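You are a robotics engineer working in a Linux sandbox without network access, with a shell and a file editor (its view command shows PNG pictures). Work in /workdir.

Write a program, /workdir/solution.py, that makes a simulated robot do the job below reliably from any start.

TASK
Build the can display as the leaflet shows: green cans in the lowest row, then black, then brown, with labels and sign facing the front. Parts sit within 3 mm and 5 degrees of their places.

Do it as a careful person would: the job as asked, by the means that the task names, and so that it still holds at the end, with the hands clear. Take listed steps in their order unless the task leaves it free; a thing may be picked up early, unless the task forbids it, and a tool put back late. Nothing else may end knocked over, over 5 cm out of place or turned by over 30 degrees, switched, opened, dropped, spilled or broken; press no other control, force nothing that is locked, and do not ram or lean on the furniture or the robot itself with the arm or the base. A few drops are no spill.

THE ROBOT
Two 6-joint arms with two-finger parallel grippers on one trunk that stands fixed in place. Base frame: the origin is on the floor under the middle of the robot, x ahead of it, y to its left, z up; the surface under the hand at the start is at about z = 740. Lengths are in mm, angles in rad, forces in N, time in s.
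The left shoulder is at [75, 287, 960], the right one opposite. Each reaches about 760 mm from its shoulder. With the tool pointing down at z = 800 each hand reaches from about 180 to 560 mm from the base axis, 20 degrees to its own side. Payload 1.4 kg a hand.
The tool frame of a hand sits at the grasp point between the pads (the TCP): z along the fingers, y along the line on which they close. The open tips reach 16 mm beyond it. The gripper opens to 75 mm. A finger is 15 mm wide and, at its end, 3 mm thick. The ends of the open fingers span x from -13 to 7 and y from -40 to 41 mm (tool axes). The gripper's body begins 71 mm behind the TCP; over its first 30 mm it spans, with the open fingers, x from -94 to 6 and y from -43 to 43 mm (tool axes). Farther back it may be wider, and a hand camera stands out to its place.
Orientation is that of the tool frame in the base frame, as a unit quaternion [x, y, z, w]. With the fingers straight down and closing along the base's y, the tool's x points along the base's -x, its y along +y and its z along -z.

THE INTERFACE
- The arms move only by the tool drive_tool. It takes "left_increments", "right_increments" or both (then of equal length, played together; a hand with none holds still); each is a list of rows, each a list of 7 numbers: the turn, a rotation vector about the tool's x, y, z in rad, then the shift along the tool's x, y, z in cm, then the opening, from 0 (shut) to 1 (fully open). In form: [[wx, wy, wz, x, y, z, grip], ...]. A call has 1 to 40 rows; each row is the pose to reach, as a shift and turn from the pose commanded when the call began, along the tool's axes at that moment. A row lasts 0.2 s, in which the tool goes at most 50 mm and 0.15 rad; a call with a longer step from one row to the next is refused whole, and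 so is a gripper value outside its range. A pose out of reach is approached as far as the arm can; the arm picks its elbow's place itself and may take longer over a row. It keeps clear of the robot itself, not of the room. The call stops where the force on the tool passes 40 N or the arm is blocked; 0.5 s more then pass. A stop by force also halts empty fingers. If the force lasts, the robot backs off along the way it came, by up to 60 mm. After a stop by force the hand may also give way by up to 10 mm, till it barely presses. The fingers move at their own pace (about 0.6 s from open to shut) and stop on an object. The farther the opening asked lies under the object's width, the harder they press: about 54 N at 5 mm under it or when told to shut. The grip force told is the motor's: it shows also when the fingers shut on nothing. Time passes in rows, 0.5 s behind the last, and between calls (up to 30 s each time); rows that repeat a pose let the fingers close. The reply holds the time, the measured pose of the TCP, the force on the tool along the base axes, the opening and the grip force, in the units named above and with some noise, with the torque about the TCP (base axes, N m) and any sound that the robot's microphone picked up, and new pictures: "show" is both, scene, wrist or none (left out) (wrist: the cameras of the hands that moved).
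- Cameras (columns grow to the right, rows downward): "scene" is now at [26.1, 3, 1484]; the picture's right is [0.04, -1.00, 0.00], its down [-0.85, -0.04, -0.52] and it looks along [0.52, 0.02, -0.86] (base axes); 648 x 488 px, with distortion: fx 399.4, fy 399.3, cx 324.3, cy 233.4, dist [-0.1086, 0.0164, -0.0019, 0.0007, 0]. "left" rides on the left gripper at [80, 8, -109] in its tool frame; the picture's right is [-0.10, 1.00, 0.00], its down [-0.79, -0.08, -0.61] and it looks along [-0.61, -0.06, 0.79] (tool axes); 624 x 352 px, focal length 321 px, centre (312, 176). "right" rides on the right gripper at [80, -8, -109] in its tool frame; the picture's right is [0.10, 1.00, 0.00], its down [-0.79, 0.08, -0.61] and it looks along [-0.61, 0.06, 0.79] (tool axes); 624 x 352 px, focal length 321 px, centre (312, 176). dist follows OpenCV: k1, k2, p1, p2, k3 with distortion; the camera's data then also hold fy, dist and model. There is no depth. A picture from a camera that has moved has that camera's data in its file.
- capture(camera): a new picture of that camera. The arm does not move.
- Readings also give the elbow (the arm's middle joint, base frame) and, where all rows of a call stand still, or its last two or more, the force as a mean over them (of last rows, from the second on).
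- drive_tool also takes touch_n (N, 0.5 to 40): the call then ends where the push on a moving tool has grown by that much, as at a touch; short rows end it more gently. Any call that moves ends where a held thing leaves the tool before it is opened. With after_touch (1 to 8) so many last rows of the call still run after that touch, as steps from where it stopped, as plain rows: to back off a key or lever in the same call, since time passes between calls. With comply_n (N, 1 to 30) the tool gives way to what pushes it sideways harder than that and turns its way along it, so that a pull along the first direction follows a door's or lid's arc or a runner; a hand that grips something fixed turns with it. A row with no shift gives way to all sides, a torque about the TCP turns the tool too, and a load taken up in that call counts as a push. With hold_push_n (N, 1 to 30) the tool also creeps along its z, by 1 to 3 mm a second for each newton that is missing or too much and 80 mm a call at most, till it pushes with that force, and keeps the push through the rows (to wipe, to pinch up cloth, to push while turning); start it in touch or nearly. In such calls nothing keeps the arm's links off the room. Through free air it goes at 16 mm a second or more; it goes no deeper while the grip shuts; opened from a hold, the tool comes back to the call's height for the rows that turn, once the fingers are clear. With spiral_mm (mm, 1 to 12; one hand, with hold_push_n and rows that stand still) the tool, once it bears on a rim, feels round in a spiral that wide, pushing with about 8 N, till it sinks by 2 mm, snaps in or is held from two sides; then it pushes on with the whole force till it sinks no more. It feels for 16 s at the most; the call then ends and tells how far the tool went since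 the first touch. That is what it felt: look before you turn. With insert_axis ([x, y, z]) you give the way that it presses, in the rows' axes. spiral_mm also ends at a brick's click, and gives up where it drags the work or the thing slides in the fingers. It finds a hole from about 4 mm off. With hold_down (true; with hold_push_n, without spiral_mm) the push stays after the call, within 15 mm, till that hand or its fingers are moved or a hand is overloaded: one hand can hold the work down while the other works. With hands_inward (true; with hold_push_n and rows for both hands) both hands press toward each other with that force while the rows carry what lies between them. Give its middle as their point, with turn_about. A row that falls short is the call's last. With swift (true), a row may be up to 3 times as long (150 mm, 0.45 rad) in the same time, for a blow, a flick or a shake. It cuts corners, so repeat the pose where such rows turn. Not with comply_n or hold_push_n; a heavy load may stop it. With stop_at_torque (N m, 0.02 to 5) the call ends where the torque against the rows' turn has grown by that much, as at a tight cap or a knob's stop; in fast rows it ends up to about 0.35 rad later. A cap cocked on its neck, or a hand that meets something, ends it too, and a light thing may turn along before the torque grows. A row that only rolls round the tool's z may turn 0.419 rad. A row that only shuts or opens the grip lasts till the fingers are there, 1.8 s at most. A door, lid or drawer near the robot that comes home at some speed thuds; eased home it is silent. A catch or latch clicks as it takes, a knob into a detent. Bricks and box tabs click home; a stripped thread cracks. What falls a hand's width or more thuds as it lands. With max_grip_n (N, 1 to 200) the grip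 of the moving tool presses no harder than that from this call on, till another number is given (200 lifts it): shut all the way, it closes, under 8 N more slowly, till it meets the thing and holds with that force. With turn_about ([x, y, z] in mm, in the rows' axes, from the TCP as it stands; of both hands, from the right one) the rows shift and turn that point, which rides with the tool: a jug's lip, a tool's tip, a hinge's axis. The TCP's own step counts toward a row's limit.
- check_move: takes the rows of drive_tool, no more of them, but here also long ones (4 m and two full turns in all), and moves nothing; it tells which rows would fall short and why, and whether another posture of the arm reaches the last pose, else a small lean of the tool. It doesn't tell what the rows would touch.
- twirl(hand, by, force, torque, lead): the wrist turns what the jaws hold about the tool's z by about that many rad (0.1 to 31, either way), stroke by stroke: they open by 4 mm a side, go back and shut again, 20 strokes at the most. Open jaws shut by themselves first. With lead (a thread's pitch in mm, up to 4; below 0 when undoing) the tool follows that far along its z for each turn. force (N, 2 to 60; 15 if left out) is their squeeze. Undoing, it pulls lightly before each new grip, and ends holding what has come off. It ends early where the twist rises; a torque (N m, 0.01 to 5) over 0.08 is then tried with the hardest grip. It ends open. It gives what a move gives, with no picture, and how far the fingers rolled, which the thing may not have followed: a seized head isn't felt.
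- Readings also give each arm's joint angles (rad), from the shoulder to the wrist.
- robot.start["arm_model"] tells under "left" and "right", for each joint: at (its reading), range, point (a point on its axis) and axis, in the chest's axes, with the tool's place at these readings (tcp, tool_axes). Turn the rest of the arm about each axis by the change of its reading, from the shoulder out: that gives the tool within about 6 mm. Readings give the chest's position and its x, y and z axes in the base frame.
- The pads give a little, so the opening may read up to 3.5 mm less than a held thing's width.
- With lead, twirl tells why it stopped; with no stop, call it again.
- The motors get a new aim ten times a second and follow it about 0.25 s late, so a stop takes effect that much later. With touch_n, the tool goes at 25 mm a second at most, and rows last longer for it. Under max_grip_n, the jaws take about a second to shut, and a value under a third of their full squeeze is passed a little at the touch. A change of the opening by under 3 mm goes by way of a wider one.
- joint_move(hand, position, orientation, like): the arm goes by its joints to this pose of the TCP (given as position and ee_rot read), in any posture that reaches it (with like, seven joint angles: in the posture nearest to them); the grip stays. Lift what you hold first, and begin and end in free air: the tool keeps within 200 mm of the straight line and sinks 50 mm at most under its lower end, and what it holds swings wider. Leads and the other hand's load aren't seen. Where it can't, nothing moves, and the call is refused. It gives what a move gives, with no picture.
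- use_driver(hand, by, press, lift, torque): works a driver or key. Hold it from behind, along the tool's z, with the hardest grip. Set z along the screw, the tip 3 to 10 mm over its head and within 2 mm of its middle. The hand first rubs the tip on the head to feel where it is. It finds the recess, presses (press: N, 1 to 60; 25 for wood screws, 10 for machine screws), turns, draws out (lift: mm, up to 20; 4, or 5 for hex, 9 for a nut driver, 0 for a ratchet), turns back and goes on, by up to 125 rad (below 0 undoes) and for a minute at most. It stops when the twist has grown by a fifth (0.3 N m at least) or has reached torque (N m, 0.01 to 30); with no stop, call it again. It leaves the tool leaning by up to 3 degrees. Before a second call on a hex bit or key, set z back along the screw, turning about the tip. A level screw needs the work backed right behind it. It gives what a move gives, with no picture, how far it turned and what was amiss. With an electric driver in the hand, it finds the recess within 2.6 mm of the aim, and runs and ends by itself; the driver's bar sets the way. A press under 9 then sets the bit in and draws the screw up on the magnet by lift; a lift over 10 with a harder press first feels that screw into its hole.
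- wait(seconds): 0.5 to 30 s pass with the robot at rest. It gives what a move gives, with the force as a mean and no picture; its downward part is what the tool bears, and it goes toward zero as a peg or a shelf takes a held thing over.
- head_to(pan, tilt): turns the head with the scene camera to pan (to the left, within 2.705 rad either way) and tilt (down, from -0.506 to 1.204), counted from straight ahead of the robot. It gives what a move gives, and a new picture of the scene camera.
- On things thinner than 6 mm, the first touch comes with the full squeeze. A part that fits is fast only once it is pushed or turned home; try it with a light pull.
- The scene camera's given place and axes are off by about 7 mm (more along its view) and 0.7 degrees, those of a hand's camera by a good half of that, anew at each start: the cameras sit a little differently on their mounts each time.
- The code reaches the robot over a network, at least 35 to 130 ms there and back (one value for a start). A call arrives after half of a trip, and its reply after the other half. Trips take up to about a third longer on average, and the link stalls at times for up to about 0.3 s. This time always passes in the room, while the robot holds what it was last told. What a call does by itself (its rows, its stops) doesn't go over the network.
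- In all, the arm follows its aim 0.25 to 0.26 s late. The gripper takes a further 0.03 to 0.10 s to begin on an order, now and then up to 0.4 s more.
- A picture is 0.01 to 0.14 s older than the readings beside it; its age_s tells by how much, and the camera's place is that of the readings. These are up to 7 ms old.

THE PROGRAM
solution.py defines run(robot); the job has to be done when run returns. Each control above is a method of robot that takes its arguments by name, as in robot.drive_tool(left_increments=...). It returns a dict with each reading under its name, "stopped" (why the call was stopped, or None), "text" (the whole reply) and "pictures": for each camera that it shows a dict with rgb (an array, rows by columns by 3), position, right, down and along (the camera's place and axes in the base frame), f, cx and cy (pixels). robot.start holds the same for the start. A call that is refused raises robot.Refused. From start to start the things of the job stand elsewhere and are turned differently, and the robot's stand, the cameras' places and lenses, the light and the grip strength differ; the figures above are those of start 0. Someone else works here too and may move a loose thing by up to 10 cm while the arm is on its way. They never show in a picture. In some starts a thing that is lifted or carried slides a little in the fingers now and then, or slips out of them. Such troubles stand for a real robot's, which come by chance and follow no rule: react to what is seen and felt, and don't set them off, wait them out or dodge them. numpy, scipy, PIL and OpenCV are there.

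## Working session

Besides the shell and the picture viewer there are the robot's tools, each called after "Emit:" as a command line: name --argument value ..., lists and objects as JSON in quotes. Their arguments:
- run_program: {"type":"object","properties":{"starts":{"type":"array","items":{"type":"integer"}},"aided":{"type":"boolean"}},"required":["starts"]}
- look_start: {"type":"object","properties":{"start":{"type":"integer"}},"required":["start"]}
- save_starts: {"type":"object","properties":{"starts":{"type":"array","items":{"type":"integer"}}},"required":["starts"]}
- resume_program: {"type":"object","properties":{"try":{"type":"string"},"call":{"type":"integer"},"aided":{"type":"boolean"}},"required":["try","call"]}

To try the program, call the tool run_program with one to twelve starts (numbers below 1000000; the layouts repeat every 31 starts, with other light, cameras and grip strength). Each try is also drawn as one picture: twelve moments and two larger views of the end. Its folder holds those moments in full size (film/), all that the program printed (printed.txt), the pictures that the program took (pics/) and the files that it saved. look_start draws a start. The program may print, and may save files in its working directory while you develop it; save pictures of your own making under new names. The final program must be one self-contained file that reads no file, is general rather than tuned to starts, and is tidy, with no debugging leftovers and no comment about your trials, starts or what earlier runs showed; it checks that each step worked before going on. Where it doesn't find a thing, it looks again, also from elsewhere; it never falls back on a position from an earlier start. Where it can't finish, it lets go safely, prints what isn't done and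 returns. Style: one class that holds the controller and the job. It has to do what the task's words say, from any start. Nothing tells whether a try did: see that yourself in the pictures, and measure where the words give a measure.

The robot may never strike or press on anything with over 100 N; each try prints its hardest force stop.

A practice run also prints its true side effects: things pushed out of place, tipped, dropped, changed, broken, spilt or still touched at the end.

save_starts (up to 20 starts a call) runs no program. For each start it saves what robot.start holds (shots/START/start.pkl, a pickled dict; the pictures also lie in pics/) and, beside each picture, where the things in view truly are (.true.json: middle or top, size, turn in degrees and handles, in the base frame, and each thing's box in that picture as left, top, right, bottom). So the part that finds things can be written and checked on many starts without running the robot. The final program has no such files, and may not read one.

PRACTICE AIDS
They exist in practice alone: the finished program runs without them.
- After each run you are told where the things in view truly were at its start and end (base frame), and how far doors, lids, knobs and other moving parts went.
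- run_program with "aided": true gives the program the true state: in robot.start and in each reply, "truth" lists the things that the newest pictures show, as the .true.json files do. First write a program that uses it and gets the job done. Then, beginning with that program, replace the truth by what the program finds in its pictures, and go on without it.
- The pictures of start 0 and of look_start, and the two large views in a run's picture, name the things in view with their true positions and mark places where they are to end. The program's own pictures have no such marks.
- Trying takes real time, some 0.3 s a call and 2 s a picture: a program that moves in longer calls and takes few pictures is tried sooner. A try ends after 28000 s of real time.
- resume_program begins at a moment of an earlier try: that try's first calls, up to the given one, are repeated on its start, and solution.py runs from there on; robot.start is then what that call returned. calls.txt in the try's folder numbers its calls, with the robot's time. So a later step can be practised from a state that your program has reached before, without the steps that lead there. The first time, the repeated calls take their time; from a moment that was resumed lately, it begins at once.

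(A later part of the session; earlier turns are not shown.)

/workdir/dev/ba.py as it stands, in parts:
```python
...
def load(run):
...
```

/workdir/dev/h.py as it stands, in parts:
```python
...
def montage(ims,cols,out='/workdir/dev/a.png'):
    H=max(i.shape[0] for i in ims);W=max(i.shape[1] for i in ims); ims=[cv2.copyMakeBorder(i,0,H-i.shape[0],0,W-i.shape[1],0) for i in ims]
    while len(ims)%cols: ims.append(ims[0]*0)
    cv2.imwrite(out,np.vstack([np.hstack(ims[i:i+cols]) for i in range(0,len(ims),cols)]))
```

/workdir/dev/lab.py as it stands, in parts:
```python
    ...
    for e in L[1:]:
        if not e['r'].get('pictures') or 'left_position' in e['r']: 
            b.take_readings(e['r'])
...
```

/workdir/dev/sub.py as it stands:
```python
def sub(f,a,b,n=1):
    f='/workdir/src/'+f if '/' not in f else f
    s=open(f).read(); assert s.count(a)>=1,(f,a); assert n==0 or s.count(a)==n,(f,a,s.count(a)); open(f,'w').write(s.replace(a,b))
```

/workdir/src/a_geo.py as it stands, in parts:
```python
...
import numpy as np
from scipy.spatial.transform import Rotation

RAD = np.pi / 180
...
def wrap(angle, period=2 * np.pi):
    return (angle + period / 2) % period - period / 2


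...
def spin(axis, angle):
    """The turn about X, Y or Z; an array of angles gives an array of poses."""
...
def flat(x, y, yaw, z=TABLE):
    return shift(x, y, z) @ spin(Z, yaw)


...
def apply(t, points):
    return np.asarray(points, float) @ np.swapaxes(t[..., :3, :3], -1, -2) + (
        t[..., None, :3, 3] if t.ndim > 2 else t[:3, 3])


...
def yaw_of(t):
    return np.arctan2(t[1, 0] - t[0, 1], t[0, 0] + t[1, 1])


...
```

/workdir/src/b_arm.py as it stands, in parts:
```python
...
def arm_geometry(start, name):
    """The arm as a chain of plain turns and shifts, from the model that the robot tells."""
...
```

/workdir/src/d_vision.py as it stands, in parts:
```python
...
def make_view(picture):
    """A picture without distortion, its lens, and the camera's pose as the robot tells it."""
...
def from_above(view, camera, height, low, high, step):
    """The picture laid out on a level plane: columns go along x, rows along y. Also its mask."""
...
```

View /workdir/dev/a.png

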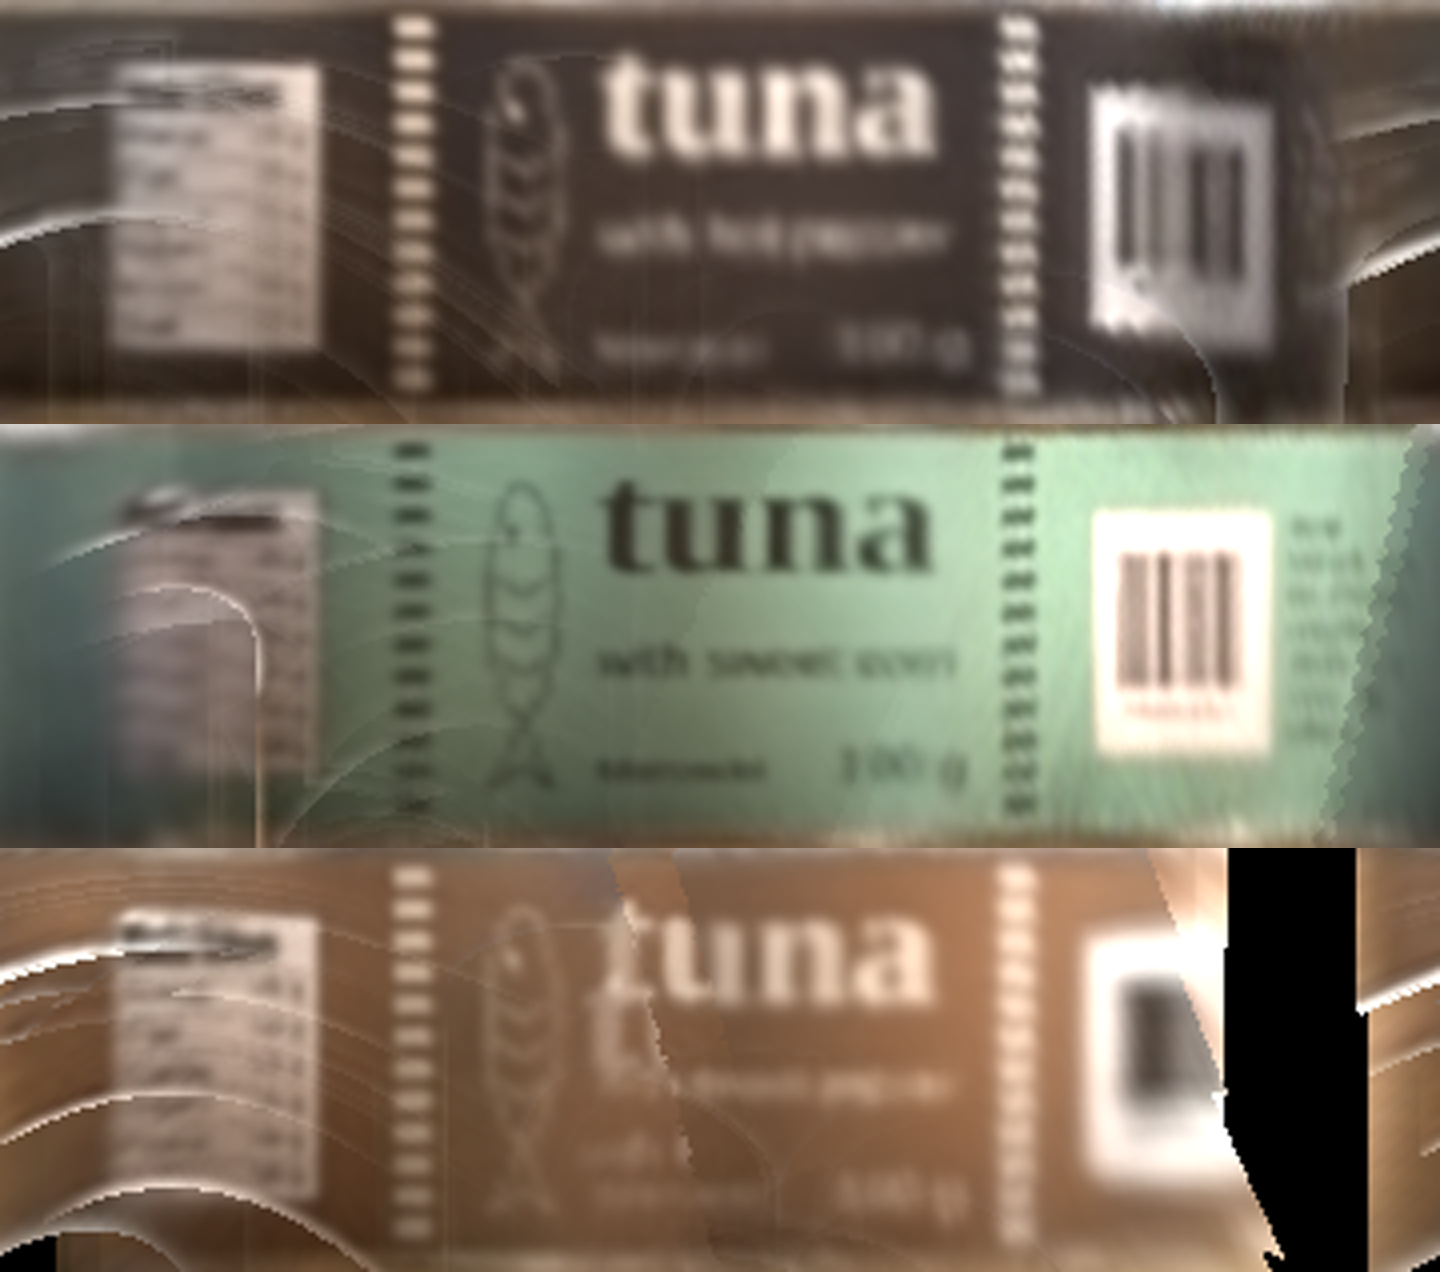

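```bash
cd /workdir && cat > src/d_words.py <<'E'


# ------------------------------------------------------------------ print: labels, strip and sign

LABEL_HEIGHTS = np.arange(8.0, 49.0, 2.0)
LABEL_NORMALS = -spin(Z, np.arange(360) * RAD)[:, :3, Y]
# Patches of the label: from and to degrees right of its front, from and to height, how fully covered.
LABEL_INK = ((-81, -71, 3, 52, 0.5), (71, 81, 3, 52, 0.5), (-28, 54, 34, 45, 0.3), (-27, -21, 34, 47, 0.9),
             (-12, -6, 34, 45, 0.9), (0, 6, 34, 45, 0.9), (12, 18, 34, 45, 0.9), (25, 31, 34, 45, 0.9),
             (36, 41, 34, 39, 0.8), (47, 53, 34, 45, 0.9), (-30, 59, 22, 26, 0.35), (-30, 12, 9, 12, 0.25),
             (30, 62, 9, 12, 0.25), (-58, -55, 22, 42, 0.25), (-42, -39, 22, 42, 0.25), (-53, -44, 9, 20, 0.15))
LABEL_WHITE = ((-151, -99, 10, 46, 0.8), (93, 139, 12, 43, 1.0), (100, 132, 21, 38, 0.3))
# The channel that shows the print best, and how bright paper and ink are in it.
LABEL_TONES = {'green': (0, 0.55, 0.15), 'black': (2, 0.25, 0.9), 'brown': (2, 0.35, 0.8)}


def label_picture(colour):
    _, paper, ink = LABEL_TONES[colour]
    picture = np.full((len(LABEL_HEIGHTS), 360), paper)
    for patches, tone in ((LABEL_INK, ink), (LABEL_WHITE, 1.0)):
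        for left, right, low, high, cover in patches:
            rows = (LABEL_HEIGHTS >= low) & (LABEL_HEIGHTS <= high)
            picture[np.ix_(rows, np.arange(left, right + 1))] = paper + cover * (tone - paper)
    return gaussian_filter(picture, (0.5, 1.5), mode=('nearest', 'wrap'))


def label_match(colours, weights, colour):
    """How well an unrolled can fits the label for each degree that the can may be turned by."""
    def detail(picture, weights):
        picture = np.log(picture)
        mean, total = (gaussian_filter(a, (3, 14), mode=('nearest', 'wrap')) for a in (picture * weights, weights))
        return picture - mean / (total + 1e-6)

    def correlate(a, b):
        return np.fft.irfft((np.fft.rfft(a) * np.conj(np.fft.rfft(b))).sum(axis=0))

    seen = detail(colours[..., LABEL_TONES[colour][0]] + 8, weights)
    model = detail(label_picture(colour), np.ones_like(weights))
    return correlate(seen * weights, model) / np.sqrt(
        ((seen ** 2 * weights).sum() + 1) * (correlate(weights, model ** 2) + 0.01 * weights.sum()))
E
python3 - <<'E'
exec(open('/workdir/dev/sub.py').read())
sub('a_geo.py','from scipy.spatial','from scipy.ndimage import gaussian_filter\nfrom scipy.spatial')
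E
cat > dev/lab3.py <<'E'
exec(open('/workdir/dev/h.py').read())
O=sum([pickle.load(open(f,'rb')) for f in glob.glob('dev/lab_*.pkl')],[])
rows=((54-LABEL_HEIGHTS)*2).astype(int); res=[]
for r,n,h,d,c,w in O:
    col='green' if 'corn' in n else 'black' if 'hot' in n else 'brown'
    c=np.roll(gaussian_filter(c.astype(float),(1.5,0,0))[rows],180,1); w=np.roll(w.astype(float)[rows],180,1)
    w=np.clip(w-.2,0,1)
    if w.sum()<100: continue
    m=label_match(np.maximum(c,0),w,col); b=m.argmax(); second=np.roll(m,-b)[14:-14].max()
    px=(w.sum()*2*.46)*((400 if h=='scene' else 321)/d)**2
    tone=np.median(c[w>0],axis=0)
    res.append((col,h=='scene',px,wrap(b,360),m[b],m[b]-second,*tone))
for col in ROW_COLOURS:
  for lo,hi in((0,200),(200,400),(400,800),(800,1600),(1600,1e9)):
    R=np.array([r[1:] for r in res if r[0]==col and lo<=r[2]<hi])
    if not len(R): continue
    ok=abs(R[:,2])<8; s=R[:,4]>.12
    print(col,lo,len(R),'ok %.2f bias %.1f sd %.1f corr %.2f lead %.2f | sure %.2f ok %.2f'%(ok.mean(),R[ok,2].mean(),R[ok,2].std(),R[ok,3].mean(),R[ok,4].mean(),s.mean(),ok[s].mean()))
for col in ROW_COLOURS:
  for sc in (0,1):
    R=np.log(np.array([r[6:] for r in res if r[0]==col and r[1]==sc])+5)
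    print(col,sc,*[np.percentile(f,[1,10,50,90,99]) for f in (R[:,1]-R[:,0],R[:,0]-R[:,2],R[:,0])])
E
python3 dev/lab3.py
```

```text
green 0 153 ok 0.88 bias -1.6 sd 1.4 corr 0.46 lead 0.19 | sure 0.73 ok 0.98
green 200 108 ok 0.98 bias -1.6 sd 1.0 corr 0.54 lead 0.27 | sure 0.93 ok 1.00
green 400 34 ok 0.97 bias -1.3 sd 0.9 corr 0.58 lead 0.27 | sure 0.91 ok 1.00
green 800 8 ok 1.00 bias -1.1 sd 0.3 corr 0.61 lead 0.30 | sure 1.00 ok 1.00
black 0 141 ok 0.94 bias -1.4 sd 1.3 corr 0.68 lead 0.21 | sure 0.80 ok 0.99
black 200 118 ok 0.99 bias -1.2 sd 1.2 corr 0.74 lead 0.30 | sure 0.99 ok 1.00
black 400 19 ok 1.00 bias -0.9 sd 0.8 corr 0.82 lead 0.34 | sure 1.00 ok 1.00
brown 0 86 ok 0.91 bias -1.8 sd 1.1 corr 0.60 lead 0.19 | sure 0.76 ok 0.98
brown 200 78 ok 1.00 bias -1.6 sd 1.0 corr 0.67 lead 0.26 | sure 0.96 ok 1.00
brown 400 20 ok 0.90 bias -1.6 sd 0.8 corr 0.74 lead 0.31 | sure 0.90 ok 1.00
brown 800 3 ok 1.00 bias -1.7 sd 0.5 corr 0.74 lead 0.31 | sure 1.00 ok 1.00
green 0 [-0.13  0.02  0.1   0.17  0.23] [-0.16 -0.06  0.06  0.17  0.28] [4.13 4.36 4.59 4.84 5.  ]
green 1 [-0.08 -0.02  0.06  0.14  0.21] [-0.15 -0.08  0.06  0.2   0.27] [4.19 4.3  4.56 4.76 4.81]
black 0 [-0.25 -0.22 -0.17 -0.12 -0.05] [0.07 0.21 0.31 0.43 0.52] [3.93 4.12 4.42 4.72 4.93]
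black 1 [-0.25 -0.22 -0.16 -0.09 -0.07] [0.13 0.15 0.29 0.42 0.54] [4.03 4.24 4.43 4.59 4.66]
brown 0 [-0.32 -0.3  -0.25 -0.17 -0.05] [0.09 0.35 0.51 0.61 0.67] [4.23 4.51 4.72 4.91 5.06]
brown 1 [-0.3  -0.26 -0.21 -0.14 -0.11] [0.22 0.29 0.41 0.52 0.62] [4.38 4.51 4.69 4.82 4.93]
```

```bash
cd /workdir && python3 - <<'E'
import re
f='/workdir/src/d_words.py'; s=open(f).read()
a=s.index('LABEL_INK ='); b=s.index('# The channel')
s=s[:a]+re.sub(r'\((-?\d+), (-?\d+), (\d+),',lambda m:'(%d, %d, %s,'%(int(m[1])-1,int(m[2])-2,m[3]),s[a:b])+s[b:]
open(f,'w').write(s)
E
cat > dev/lab4.py <<'E'
exec(open('/workdir/dev/h.py').read())
O=sum([pickle.load(open(f,'rb')) for f in glob.glob('dev/lab_*.pkl')],[])
rows=((54-LABEL_HEIGHTS)*2).astype(int); res={}
paper=gaussian_filter(label_picture('black'),(.7,3),mode=('nearest','wrap'))<.3
for r,n,h,d,c,w in O:
    col='green' if 'corn' in n else 'black' if 'hot' in n else 'brown'
    c=np.roll(gaussian_filter(c.astype(float),(1.5,0,0))[rows],180,1); w=np.roll(w.astype(float)[rows],180,1)
    w=np.clip(w-.2,0,1)
    if w.sum()<100: continue
    px=(w.sum()*2*.46)*((400 if h=='scene' else 321)/d)**2
    t=np.log(np.median(c[(w>0)&paper],axis=0)+5)
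    res.setdefault((r,h,col),[]).append((t[1]-t[0],t[0]-t[2],t[0]))
for r,h in sorted({k[:2] for k in res}):
    if h!='left': print(r,h,*['%s g%.2f..%.2f b%.2f..%.2f'%(c,*np.percentile(np.array(res[r,h,c])[:,0],[5,95]),*np.percentile(np.array(res[r,h,c])[:,1:]@[1,.5]-2,[5,95])) for c in ROW_COLOURS if (r,h,c) in res])
E
python3 dev/lab4.py; python3 dev/lab3.py | head -4
```

```text
007_start15 right green g0.06..0.13 b0.29..0.52 black g-0.29..-0.18 b0.32..0.85 brown g-0.35..-0.30 b0.88..1.04
007_start15 scene green g0.13..0.22 b0.16..0.36 black g-0.13..-0.08 b0.30..0.66 brown g-0.18..-0.18 b0.76..0.79
007_start46 right green g-0.06..0.16 b0.25..0.51 black g-0.26..-0.17 b0.35..0.85 brown g-0.32..-0.07 b0.56..0.95
007_start46 scene green g0.02..0.13 b0.19..0.42 black g-0.24..-0.21 b0.42..0.73 brown g-0.28..-0.26 b0.80..0.82
011_start0 right green g0.07..0.23 b0.25..0.36 black g-0.16..-0.13 b0.24..0.42 brown g-0.28..-0.26 b0.80..0.90
011_start0 scene green g0.09..0.18 b0.31..0.38 black g-0.18..-0.15 b0.23..0.41 brown g-0.26..-0.26 b0.77..0.89
011_start12 right green g0.14..0.21 b0.17..0.27 black g-0.17..-0.17 b0.29..0.45 brown g-0.25..-0.23 b0.68..0.78
011_start12 scene green g0.00..0.12 b0.25..0.39 black g-0.30..-0.23 b0.51..0.79 brown g-0.31..-0.29 b0.72..0.87
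011_start17 right green g0.09..0.21 b0.11..0.43 black g-0.25..-0.19 b0.23..0.64 brown g-0.30..-0.28 b0.76..0.95
011_start17 scene green g-0.09..0.13 b0.33..0.52 black g-0.24..-0.19 b0.42..0.64 brown g-0.28..-0.25 b0.87..0.98
011_start19 right green g0.07..0.23 b0.01..0.35 black g-0.16..-0.13 b0.04..0.39 brown g-0.28..-0.08 b0.50..0.70
011_start19 scene green g0.15..0.21 b-0.06..0.16 black g-0.11..-0.07 b0.03..0.45 brown g-0.22..-0.16 b0.62..0.70
011_start2 right green g0.02..0.25 b0.18..0.25 black g-0.20..-0.16 b0.33..0.58 brown g-0.28..-0.24 b0.69..0.87
011_start2 scene green g0.05..0.18 b0.13..0.27 black g-0.17..-0.12 b0.31..0.53 brown g-0.22..-0.20 b0.59..0.74
011_start21 right green g0.05..0.19 b0.30..0.45 black g-0.24..-0.18 b0.36..0.64 brown g-0.31..-0.28 b0.79..0.94
011_start21 scene green g-0.00..0.19 b0.28..0.38 black g-0.24..-0.15 b0.39..0.67 brown g-0.29..-0.25 b0.76..0.89
011_start24 right green g0.13..0.23 b0.18..0.32 black g-0.21..-0.16 b0.26..0.62 brown g-0.29..-0.25 b0.76..0.90
011_start24 scene green g0.02..0.12 b0.14..0.39 black g-0.25..-0.21 b0.35..0.69 brown g-0.31..-0.27 b0.82..0.94
011_start28 right green g-0.01..0.12 b0.33..0.67 black g-0.26..-0.23 b0.46..0.67 brown g-0.34..-0.32 b1.03..1.10
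011_start28 scene green g0.01..0.17 b0.27..0.38 black g-0.19..-0.18 b0.39..0.54 brown g-0.28..-0.26 b0.88..0.90
011_start3 right green g0.07..0.20 b0.34..0.49 black g-0.23..-0.15 b0.31..0.66 brown g-0.28..-0.25 b0.83..0.99
011_start3 scene green g0.03..0.23 b0.27..0.31 black g-0.16..-0.15 b0.36..0.54 brown g-0.24..-0.20 b0.67..0.86
011_start5 right green g0.11..0.26 b-0.00..0.19 black g-0.13..-0.10 b0.01..0.17 brown g-0.23..-0.19 b0.56..0.71
011_start5 scene green g0.11..0.23 b-0.11..0.04 black g-0.14..-0.13 b0.05..0.37 brown g-0.21..-0.18 b0.50..0.54
011_start8 right green g0.09..0.23 b0.17..0.34 black g-0.16..-0.13 b0.28..0.48 brown g-0.25..-0.23 b0.77..0.91
011_start8 scene green g0.09..0.19 b0.15..0.20 black g-0.14..-0.12 b0.22..0.37 brown g-0.23..-0.20 b0.66..0.85
011_start9 right green g0.12..0.22 b0.20..0.32 black g-0.22..-0.20 b0.34..0.52 brown g-0.31..-0.29 b0.87..1.06
011_start9 scene green g-0.02..0.12 b0.37..0.51 black g-0.25..-0.23 b0.58..0.64 brown g-0.32..-0.31 b1.01..1.12
green 0 153 ok 0.87 bias -0.2 sd 1.3 corr 0.46 lead 0.19 | sure 0.75 ok 0.97
green 200 108 ok 0.98 bias -0.1 sd 1.0 corr 0.54 lead 0.27 | sure 0.94 ok 1.00
green 400 34 ok 0.97 bias 0.1 sd 0.8 corr 0.58 lead 0.27 | sure 0.91 ok 1.00
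green 800 8 ok 1.00 bias 0.1 sd 0.3 corr 0.61 lead 0.30 | sure 1.00 ok 1.00
```

```bash
cd /workdir && cat > dev/lab5.py <<'E'
exec(open('/workdir/dev/h.py').read())
O=sum([pickle.load(open(f,'rb')) for f in glob.glob('dev/lab_*.pkl')],[])
rows=((54-LABEL_HEIGHTS)*2).astype(int); res={}
def detail(picture, weights):
    picture = np.log(picture)
    mean, total = (gaussian_filter(a, (3, 14), mode=('nearest', 'wrap')) for a in (picture * weights, weights))
    return picture - mean / (total + 1e-6)
for r,n,h,d,c,w in O:
    col='green' if 'corn' in n else 'black' if 'hot' in n else 'brown'
    c=np.roll(gaussian_filter(c.astype(float),(1.5,0,0))[rows],180,1); w=np.roll(w.astype(float)[rows],180,1)
    w=np.clip(w-.2,0,1); c=np.maximum(c,0)+8
    if w.sum()<100: continue
    m=label_match(c-8,w,col); b=m.argmax()
    if m[b]-np.roll(m,-b)[14:-14].max()<.12: continue
    T=detail(np.roll(label_picture('black'),b,1),w)
    R,G,B=((detail(c[...,i],w)*T*w).sum() for i in range(3))
    l=np.log(c); g=((l[...,1]-l[...,0])*w).sum()/w.sum()
    res.setdefault((h=='scene',col),[]).append((R/B,g,((l[...,0]-l[...,2])*w).sum()/w.sum()))
for k in sorted(res): print(k,len(res[k]),*np.percentile(np.array(res[k]),[0,2,10,50,90,98,100],axis=0).T)
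E
python3 dev/lab5.py
```

```text
(False, 'black') 182 [0.64 0.67 0.71 0.85 0.92 0.95 0.96] [-0.24 -0.23 -0.2  -0.14 -0.1  -0.08 -0.02] [0.01 0.08 0.17 0.25 0.37 0.45 0.51]
(False, 'brown') 117 [0.43 0.48 0.51 0.55 0.61 0.65 0.8 ] [-0.3  -0.3  -0.29 -0.25 -0.18 -0.12 -0.05] [0.09 0.22 0.35 0.48 0.58 0.6  0.61]
(False, 'green') 192 [-233.09   -3.14    0.3     0.83    1.01    2.63  646.  ] [-0.04  0.01  0.05  0.11  0.18  0.21  0.27] [-0.23 -0.16 -0.07  0.05  0.15  0.18  0.29]
(True, 'black') 66 [0.67 0.68 0.71 0.79 0.85 0.89 0.92] [-0.22 -0.22 -0.2  -0.16 -0.08 -0.06 -0.05] [0.08 0.08 0.11 0.27 0.38 0.45 0.47]
(True, 'brown') 45 [0.49 0.5  0.55 0.61 0.67 0.76 0.77] [-0.29 -0.28 -0.26 -0.2  -0.13 -0.12 -0.11] [0.21 0.21 0.25 0.39 0.5  0.54 0.62]
(True, 'green') 62 [-0.77 -0.62  0.21  0.72  1.04  1.17 23.68] [-0.03 -0.02  0.02  0.11  0.16  0.21  0.22] [-0.17 -0.16 -0.09  0.02  0.15  0.24  0.26]
```

```bash
cd /workdir && cat > dev/tab.py <<'E'
exec(open('/workdir/dev/h.py').read())
V={}
for f in sorted(glob.glob('runs/011_*/log.pkl')):
    L=pickle.load(open(f,'rb')); e=[e for e in L if e['kind']=='head'][0]; V[int(f.split('start')[1].split('/')[0])]=e['r']['pictures']['scene']
pickle.dump(V,open('dev/heads.pkl','wb')); ims=[]
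for s,p in sorted(V.items()):
    v=make_view(p); im,m=from_above(v,v.told,TABLE,np.array([100,-750.]),(1050,750),2.5)
    im=np.clip(im,0,255).astype(np.uint8).transpose(1,0,2)[::-1,::-1,::-1].copy(); cv2.putText(im,str(s),(5,20),0,.7,(0,0,255),2); ims.append(im)
montage(ims,3)
E
python3 dev/tab.py
```

```text
(no output)
```

View /workdir/dev/a.png

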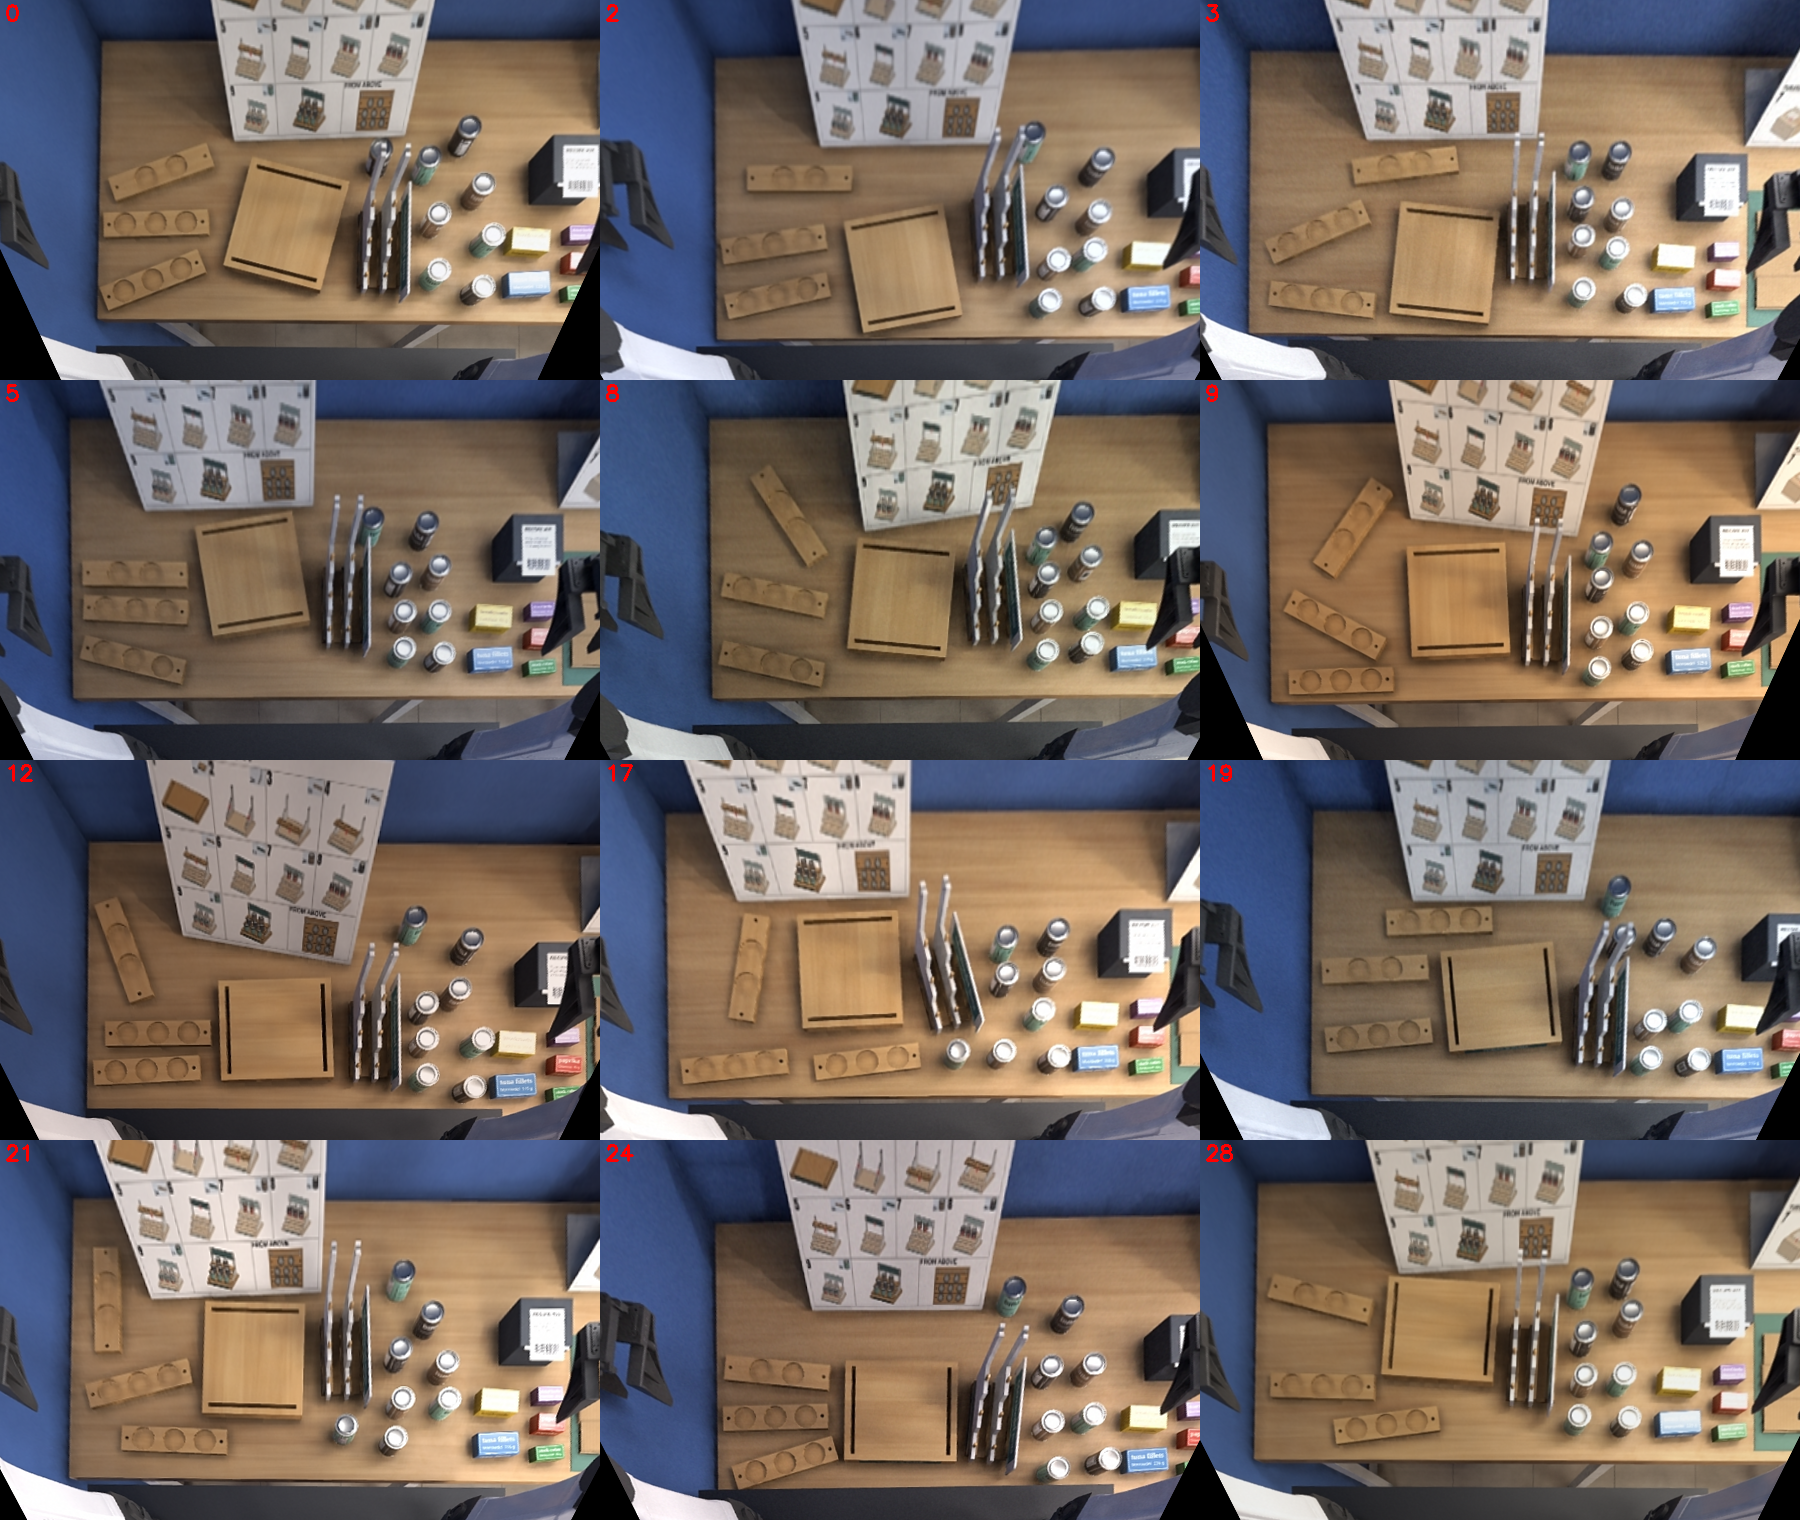

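```bash
cd /workdir && python3 - <<'E'
f='/workdir/src/d_words.py'; s=open(f).read()
s=s[:s.index('def label_match')]+'''def detail_of(picture, weights):
    """An unrolled can without its shading."""
    picture = np.log(picture)
    mean, total = (gaussian_filter(a, (3, 14), mode=('nearest', 'wrap')) for a in (picture * weights, weights))
    return picture - mean / (total + 1e-6)


def label_match(colours, weights, colour):
    """How well an unrolled can fits the label, for each degree that the can may be turned by."""
    def correlate(a, b):
        return np.fft.irfft((np.fft.rfft(a) * np.conj(np.fft.rfft(b))).sum(axis=0))

    seen = detail_of(colours[..., LABEL_TONES[colour][0]], weights)
    model = detail_of(label_picture(colour), np.ones_like(weights))
    return correlate(seen * weights, model) / np.sqrt(
        ((seen ** 2 * weights).sum() + 1) * (correlate(weights, model ** 2) + 0.01 * weights.sum()))


def label_tones(colours, weights, turn):
    """How green and how brown a can is: by its paper, and by the print's contrast in red and blue."""
    picture = np.roll(label_picture('black'), turn, axis=1)
    paper = (gaussian_filter(picture, (0.7, 3), mode=('nearest', 'wrap')) < 0.3) & (weights > 0)
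    red, green, blue = np.log(np.median(colours[paper if paper.any() else weights > 0], axis=0))
    model = detail_of(picture, weights) * weights
    in_red, in_blue = (abs((detail_of(colours[..., channel], weights) * model).sum()) for channel in (0, 2))
    return np.array([green - red, 1.5 * red - blue - 1.5 * min(in_red / (in_blue + 1e-6), 1.0)])


def lead_of(scores):
    """The best of 360 scores, in degrees, and by how much it beats those of other turns."""
    best = int(scores.argmax())
    return best, scores[best] - np.roll(scores, -best)[14:-14].max()


# ------------------------------------------------------------------ the room

LEAFLET_HALF, LEAFLET_HEIGHT = 216.0, 380.0
TRUNK = [((-300, -420, 0), (155, 420, 890)), ((-300, -90, 0), (90, 90, 1600))]


def find_room(view, camera):
    """The x of the table's front edge, the y of its left edge and the leaflet's foot, if it shows."""
    step, low = 2.5, np.array([100.0, -400.0])
    image, mask = from_above(view, camera, TABLE, low, (1000, 750), step)
    xs, ys = (low[i] + step * np.arange(size) for i, size in enumerate(image.shape[1::-1]))
    warmth = np.log(image[..., 0] + 10) - np.log(image[..., 2] + 10)
    middle_x, middle_y = (xs > 320) & (xs < 620), (ys > 0) & (ys < 400)
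    wood = (warmth > 0.6 * np.median(warmth[middle_y][:, middle_x])) & (mask > 0)
    front = xs[(xs < 400) & (wood[middle_y].mean(axis=0) < 0.45)].max(initial=150.0) + 8
    left = ys[(ys > 300) & (wood[:, middle_x].mean(axis=1) < 0.3)].min(initial=750.0)
    grid = np.stack([*np.meshgrid(*[step * np.arange(-104, 105)] * 2), np.zeros((209, 209))], axis=-1)
    best, leaflet = 0.55, None
    for yaw in np.arange(-24, 25, 2) * RAD:
        behind, beside = np.moveaxis(apply(spin(Z, -yaw), grid)[..., :2], -1, 0)
        sheet = (behind > 0) & (behind < 25) & (np.abs(beside) < LEAFLET_HALF)
        round_it = (behind > -15) & (behind < 25) & (np.abs(beside) < LEAFLET_HALF + 20) & ~sheet
        merit = cv2.filter2D(wood.astype(np.float32), -1, round_it / round_it.sum() - sheet / sheet.sum())
        merit *= (xs > 500) & (xs < 830)
        row, column = np.unravel_index(merit.argmax(), merit.shape)
        if merit[row, column] > best:
            best, leaflet = merit[row, column], flat(xs[column], ys[row], yaw)
    return front, left, leaflet
'''
open(f,'w').write(s)
E
cat > dev/tab2.py <<'E'
exec(open('/workdir/dev/h.py').read())
V=pickle.load(open('dev/heads.pkl','rb')); ims=[]; R={}
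for s in range(31):
    st=pickle.load(open(f'shots/{s}/start.pkl','rb')); o=[]
    for p in [st['pictures']['scene']]+([V[s]] if s in V else []):
        v=make_view(p); t=time.time(); f,l,L=find_room(v,v.told); R[s]=(f,l,L)
        o.append('%4.0f %4.0f %s'%(f,l,None if L is None else '%4.0f %4.0f %3.0f'%(*L[:2,3],yaw_of(L)/RAD)))
    print(s,*o,sep=' | ')
print(time.time()-t); pickle.dump(R,open('dev/rooms.pkl','wb'))
a=arm_geometry(st,'left'); print(a.root,a.sign,a.zero,a.limits,[l[:3,3] for l in a.links])
E
python3 dev/tab2.py
```

```text
0 |  248  500  700  -52   2 |  248  500  700  -50   2
1 |  206  468 None
2 |  203  455 None |  206  455  680   18   0
3 |  210  350 None |  213  622  695  102   0
4 |  253  528  675  115   8
5 |  256  302 None |  256  565  722  178   2
6 |  203  502 None
7 |  190  460  828 -368   0
8 |  248  465 None |  256  470  698 -120   8
9 |  246  575  678   18  -6 |  246  572  678   12  -6
10 |  216  510 None
11 |  203  510  685   32   2
12 |  183  530 None |  183  528  572   88 -10
13 |  216  470 None
14 |  308  565  752  145 -12
15 |  258  518  678  -45   2
16 |  243  452 None
17 |  206  318 None |  208  578  698  190   2
18 |  206  518 None
19 |  210  470  692    0   0 |  213  468  692    2   0
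20 |  198  455 None
21 |  200  528 None |  203  570  658  162   2
22 |  248  422 None
23 |  258  430 None
24 |  183  455 None |  183  455  620    5   0
25 |  258  445 None
26 |  190  468 None
27 |  200  532  680   78  -2
28 |  246  598 None |  246  610  725   38   4
29 |  193  545 None
30 |  248  502 None
0.23300814628601074
[ 60.1 299.9 919.1] [-1.  1.  1.  1.  1.  1.] [-0.   -1.57 -0.24 -1.33 -1.57  0.  ] [[-2.58  3.02]
 [-1.54  2.06]
 [ 0.03  3.05]
 [-1.54  1.54]
 [ 0.03  3.11]
 [-2.06  2.06]] [array([0., 0., 0.]), array([20.04,  0.  , 40.9 ]), array([263.99,   0.  ,   0.  ]), array([252.29,   0.  ,   0.  ]), array([  0.  ,   0.  , -74.05]), array([0., 0., 0.]), array([ -44.08,    0.09, -166.25])]
```

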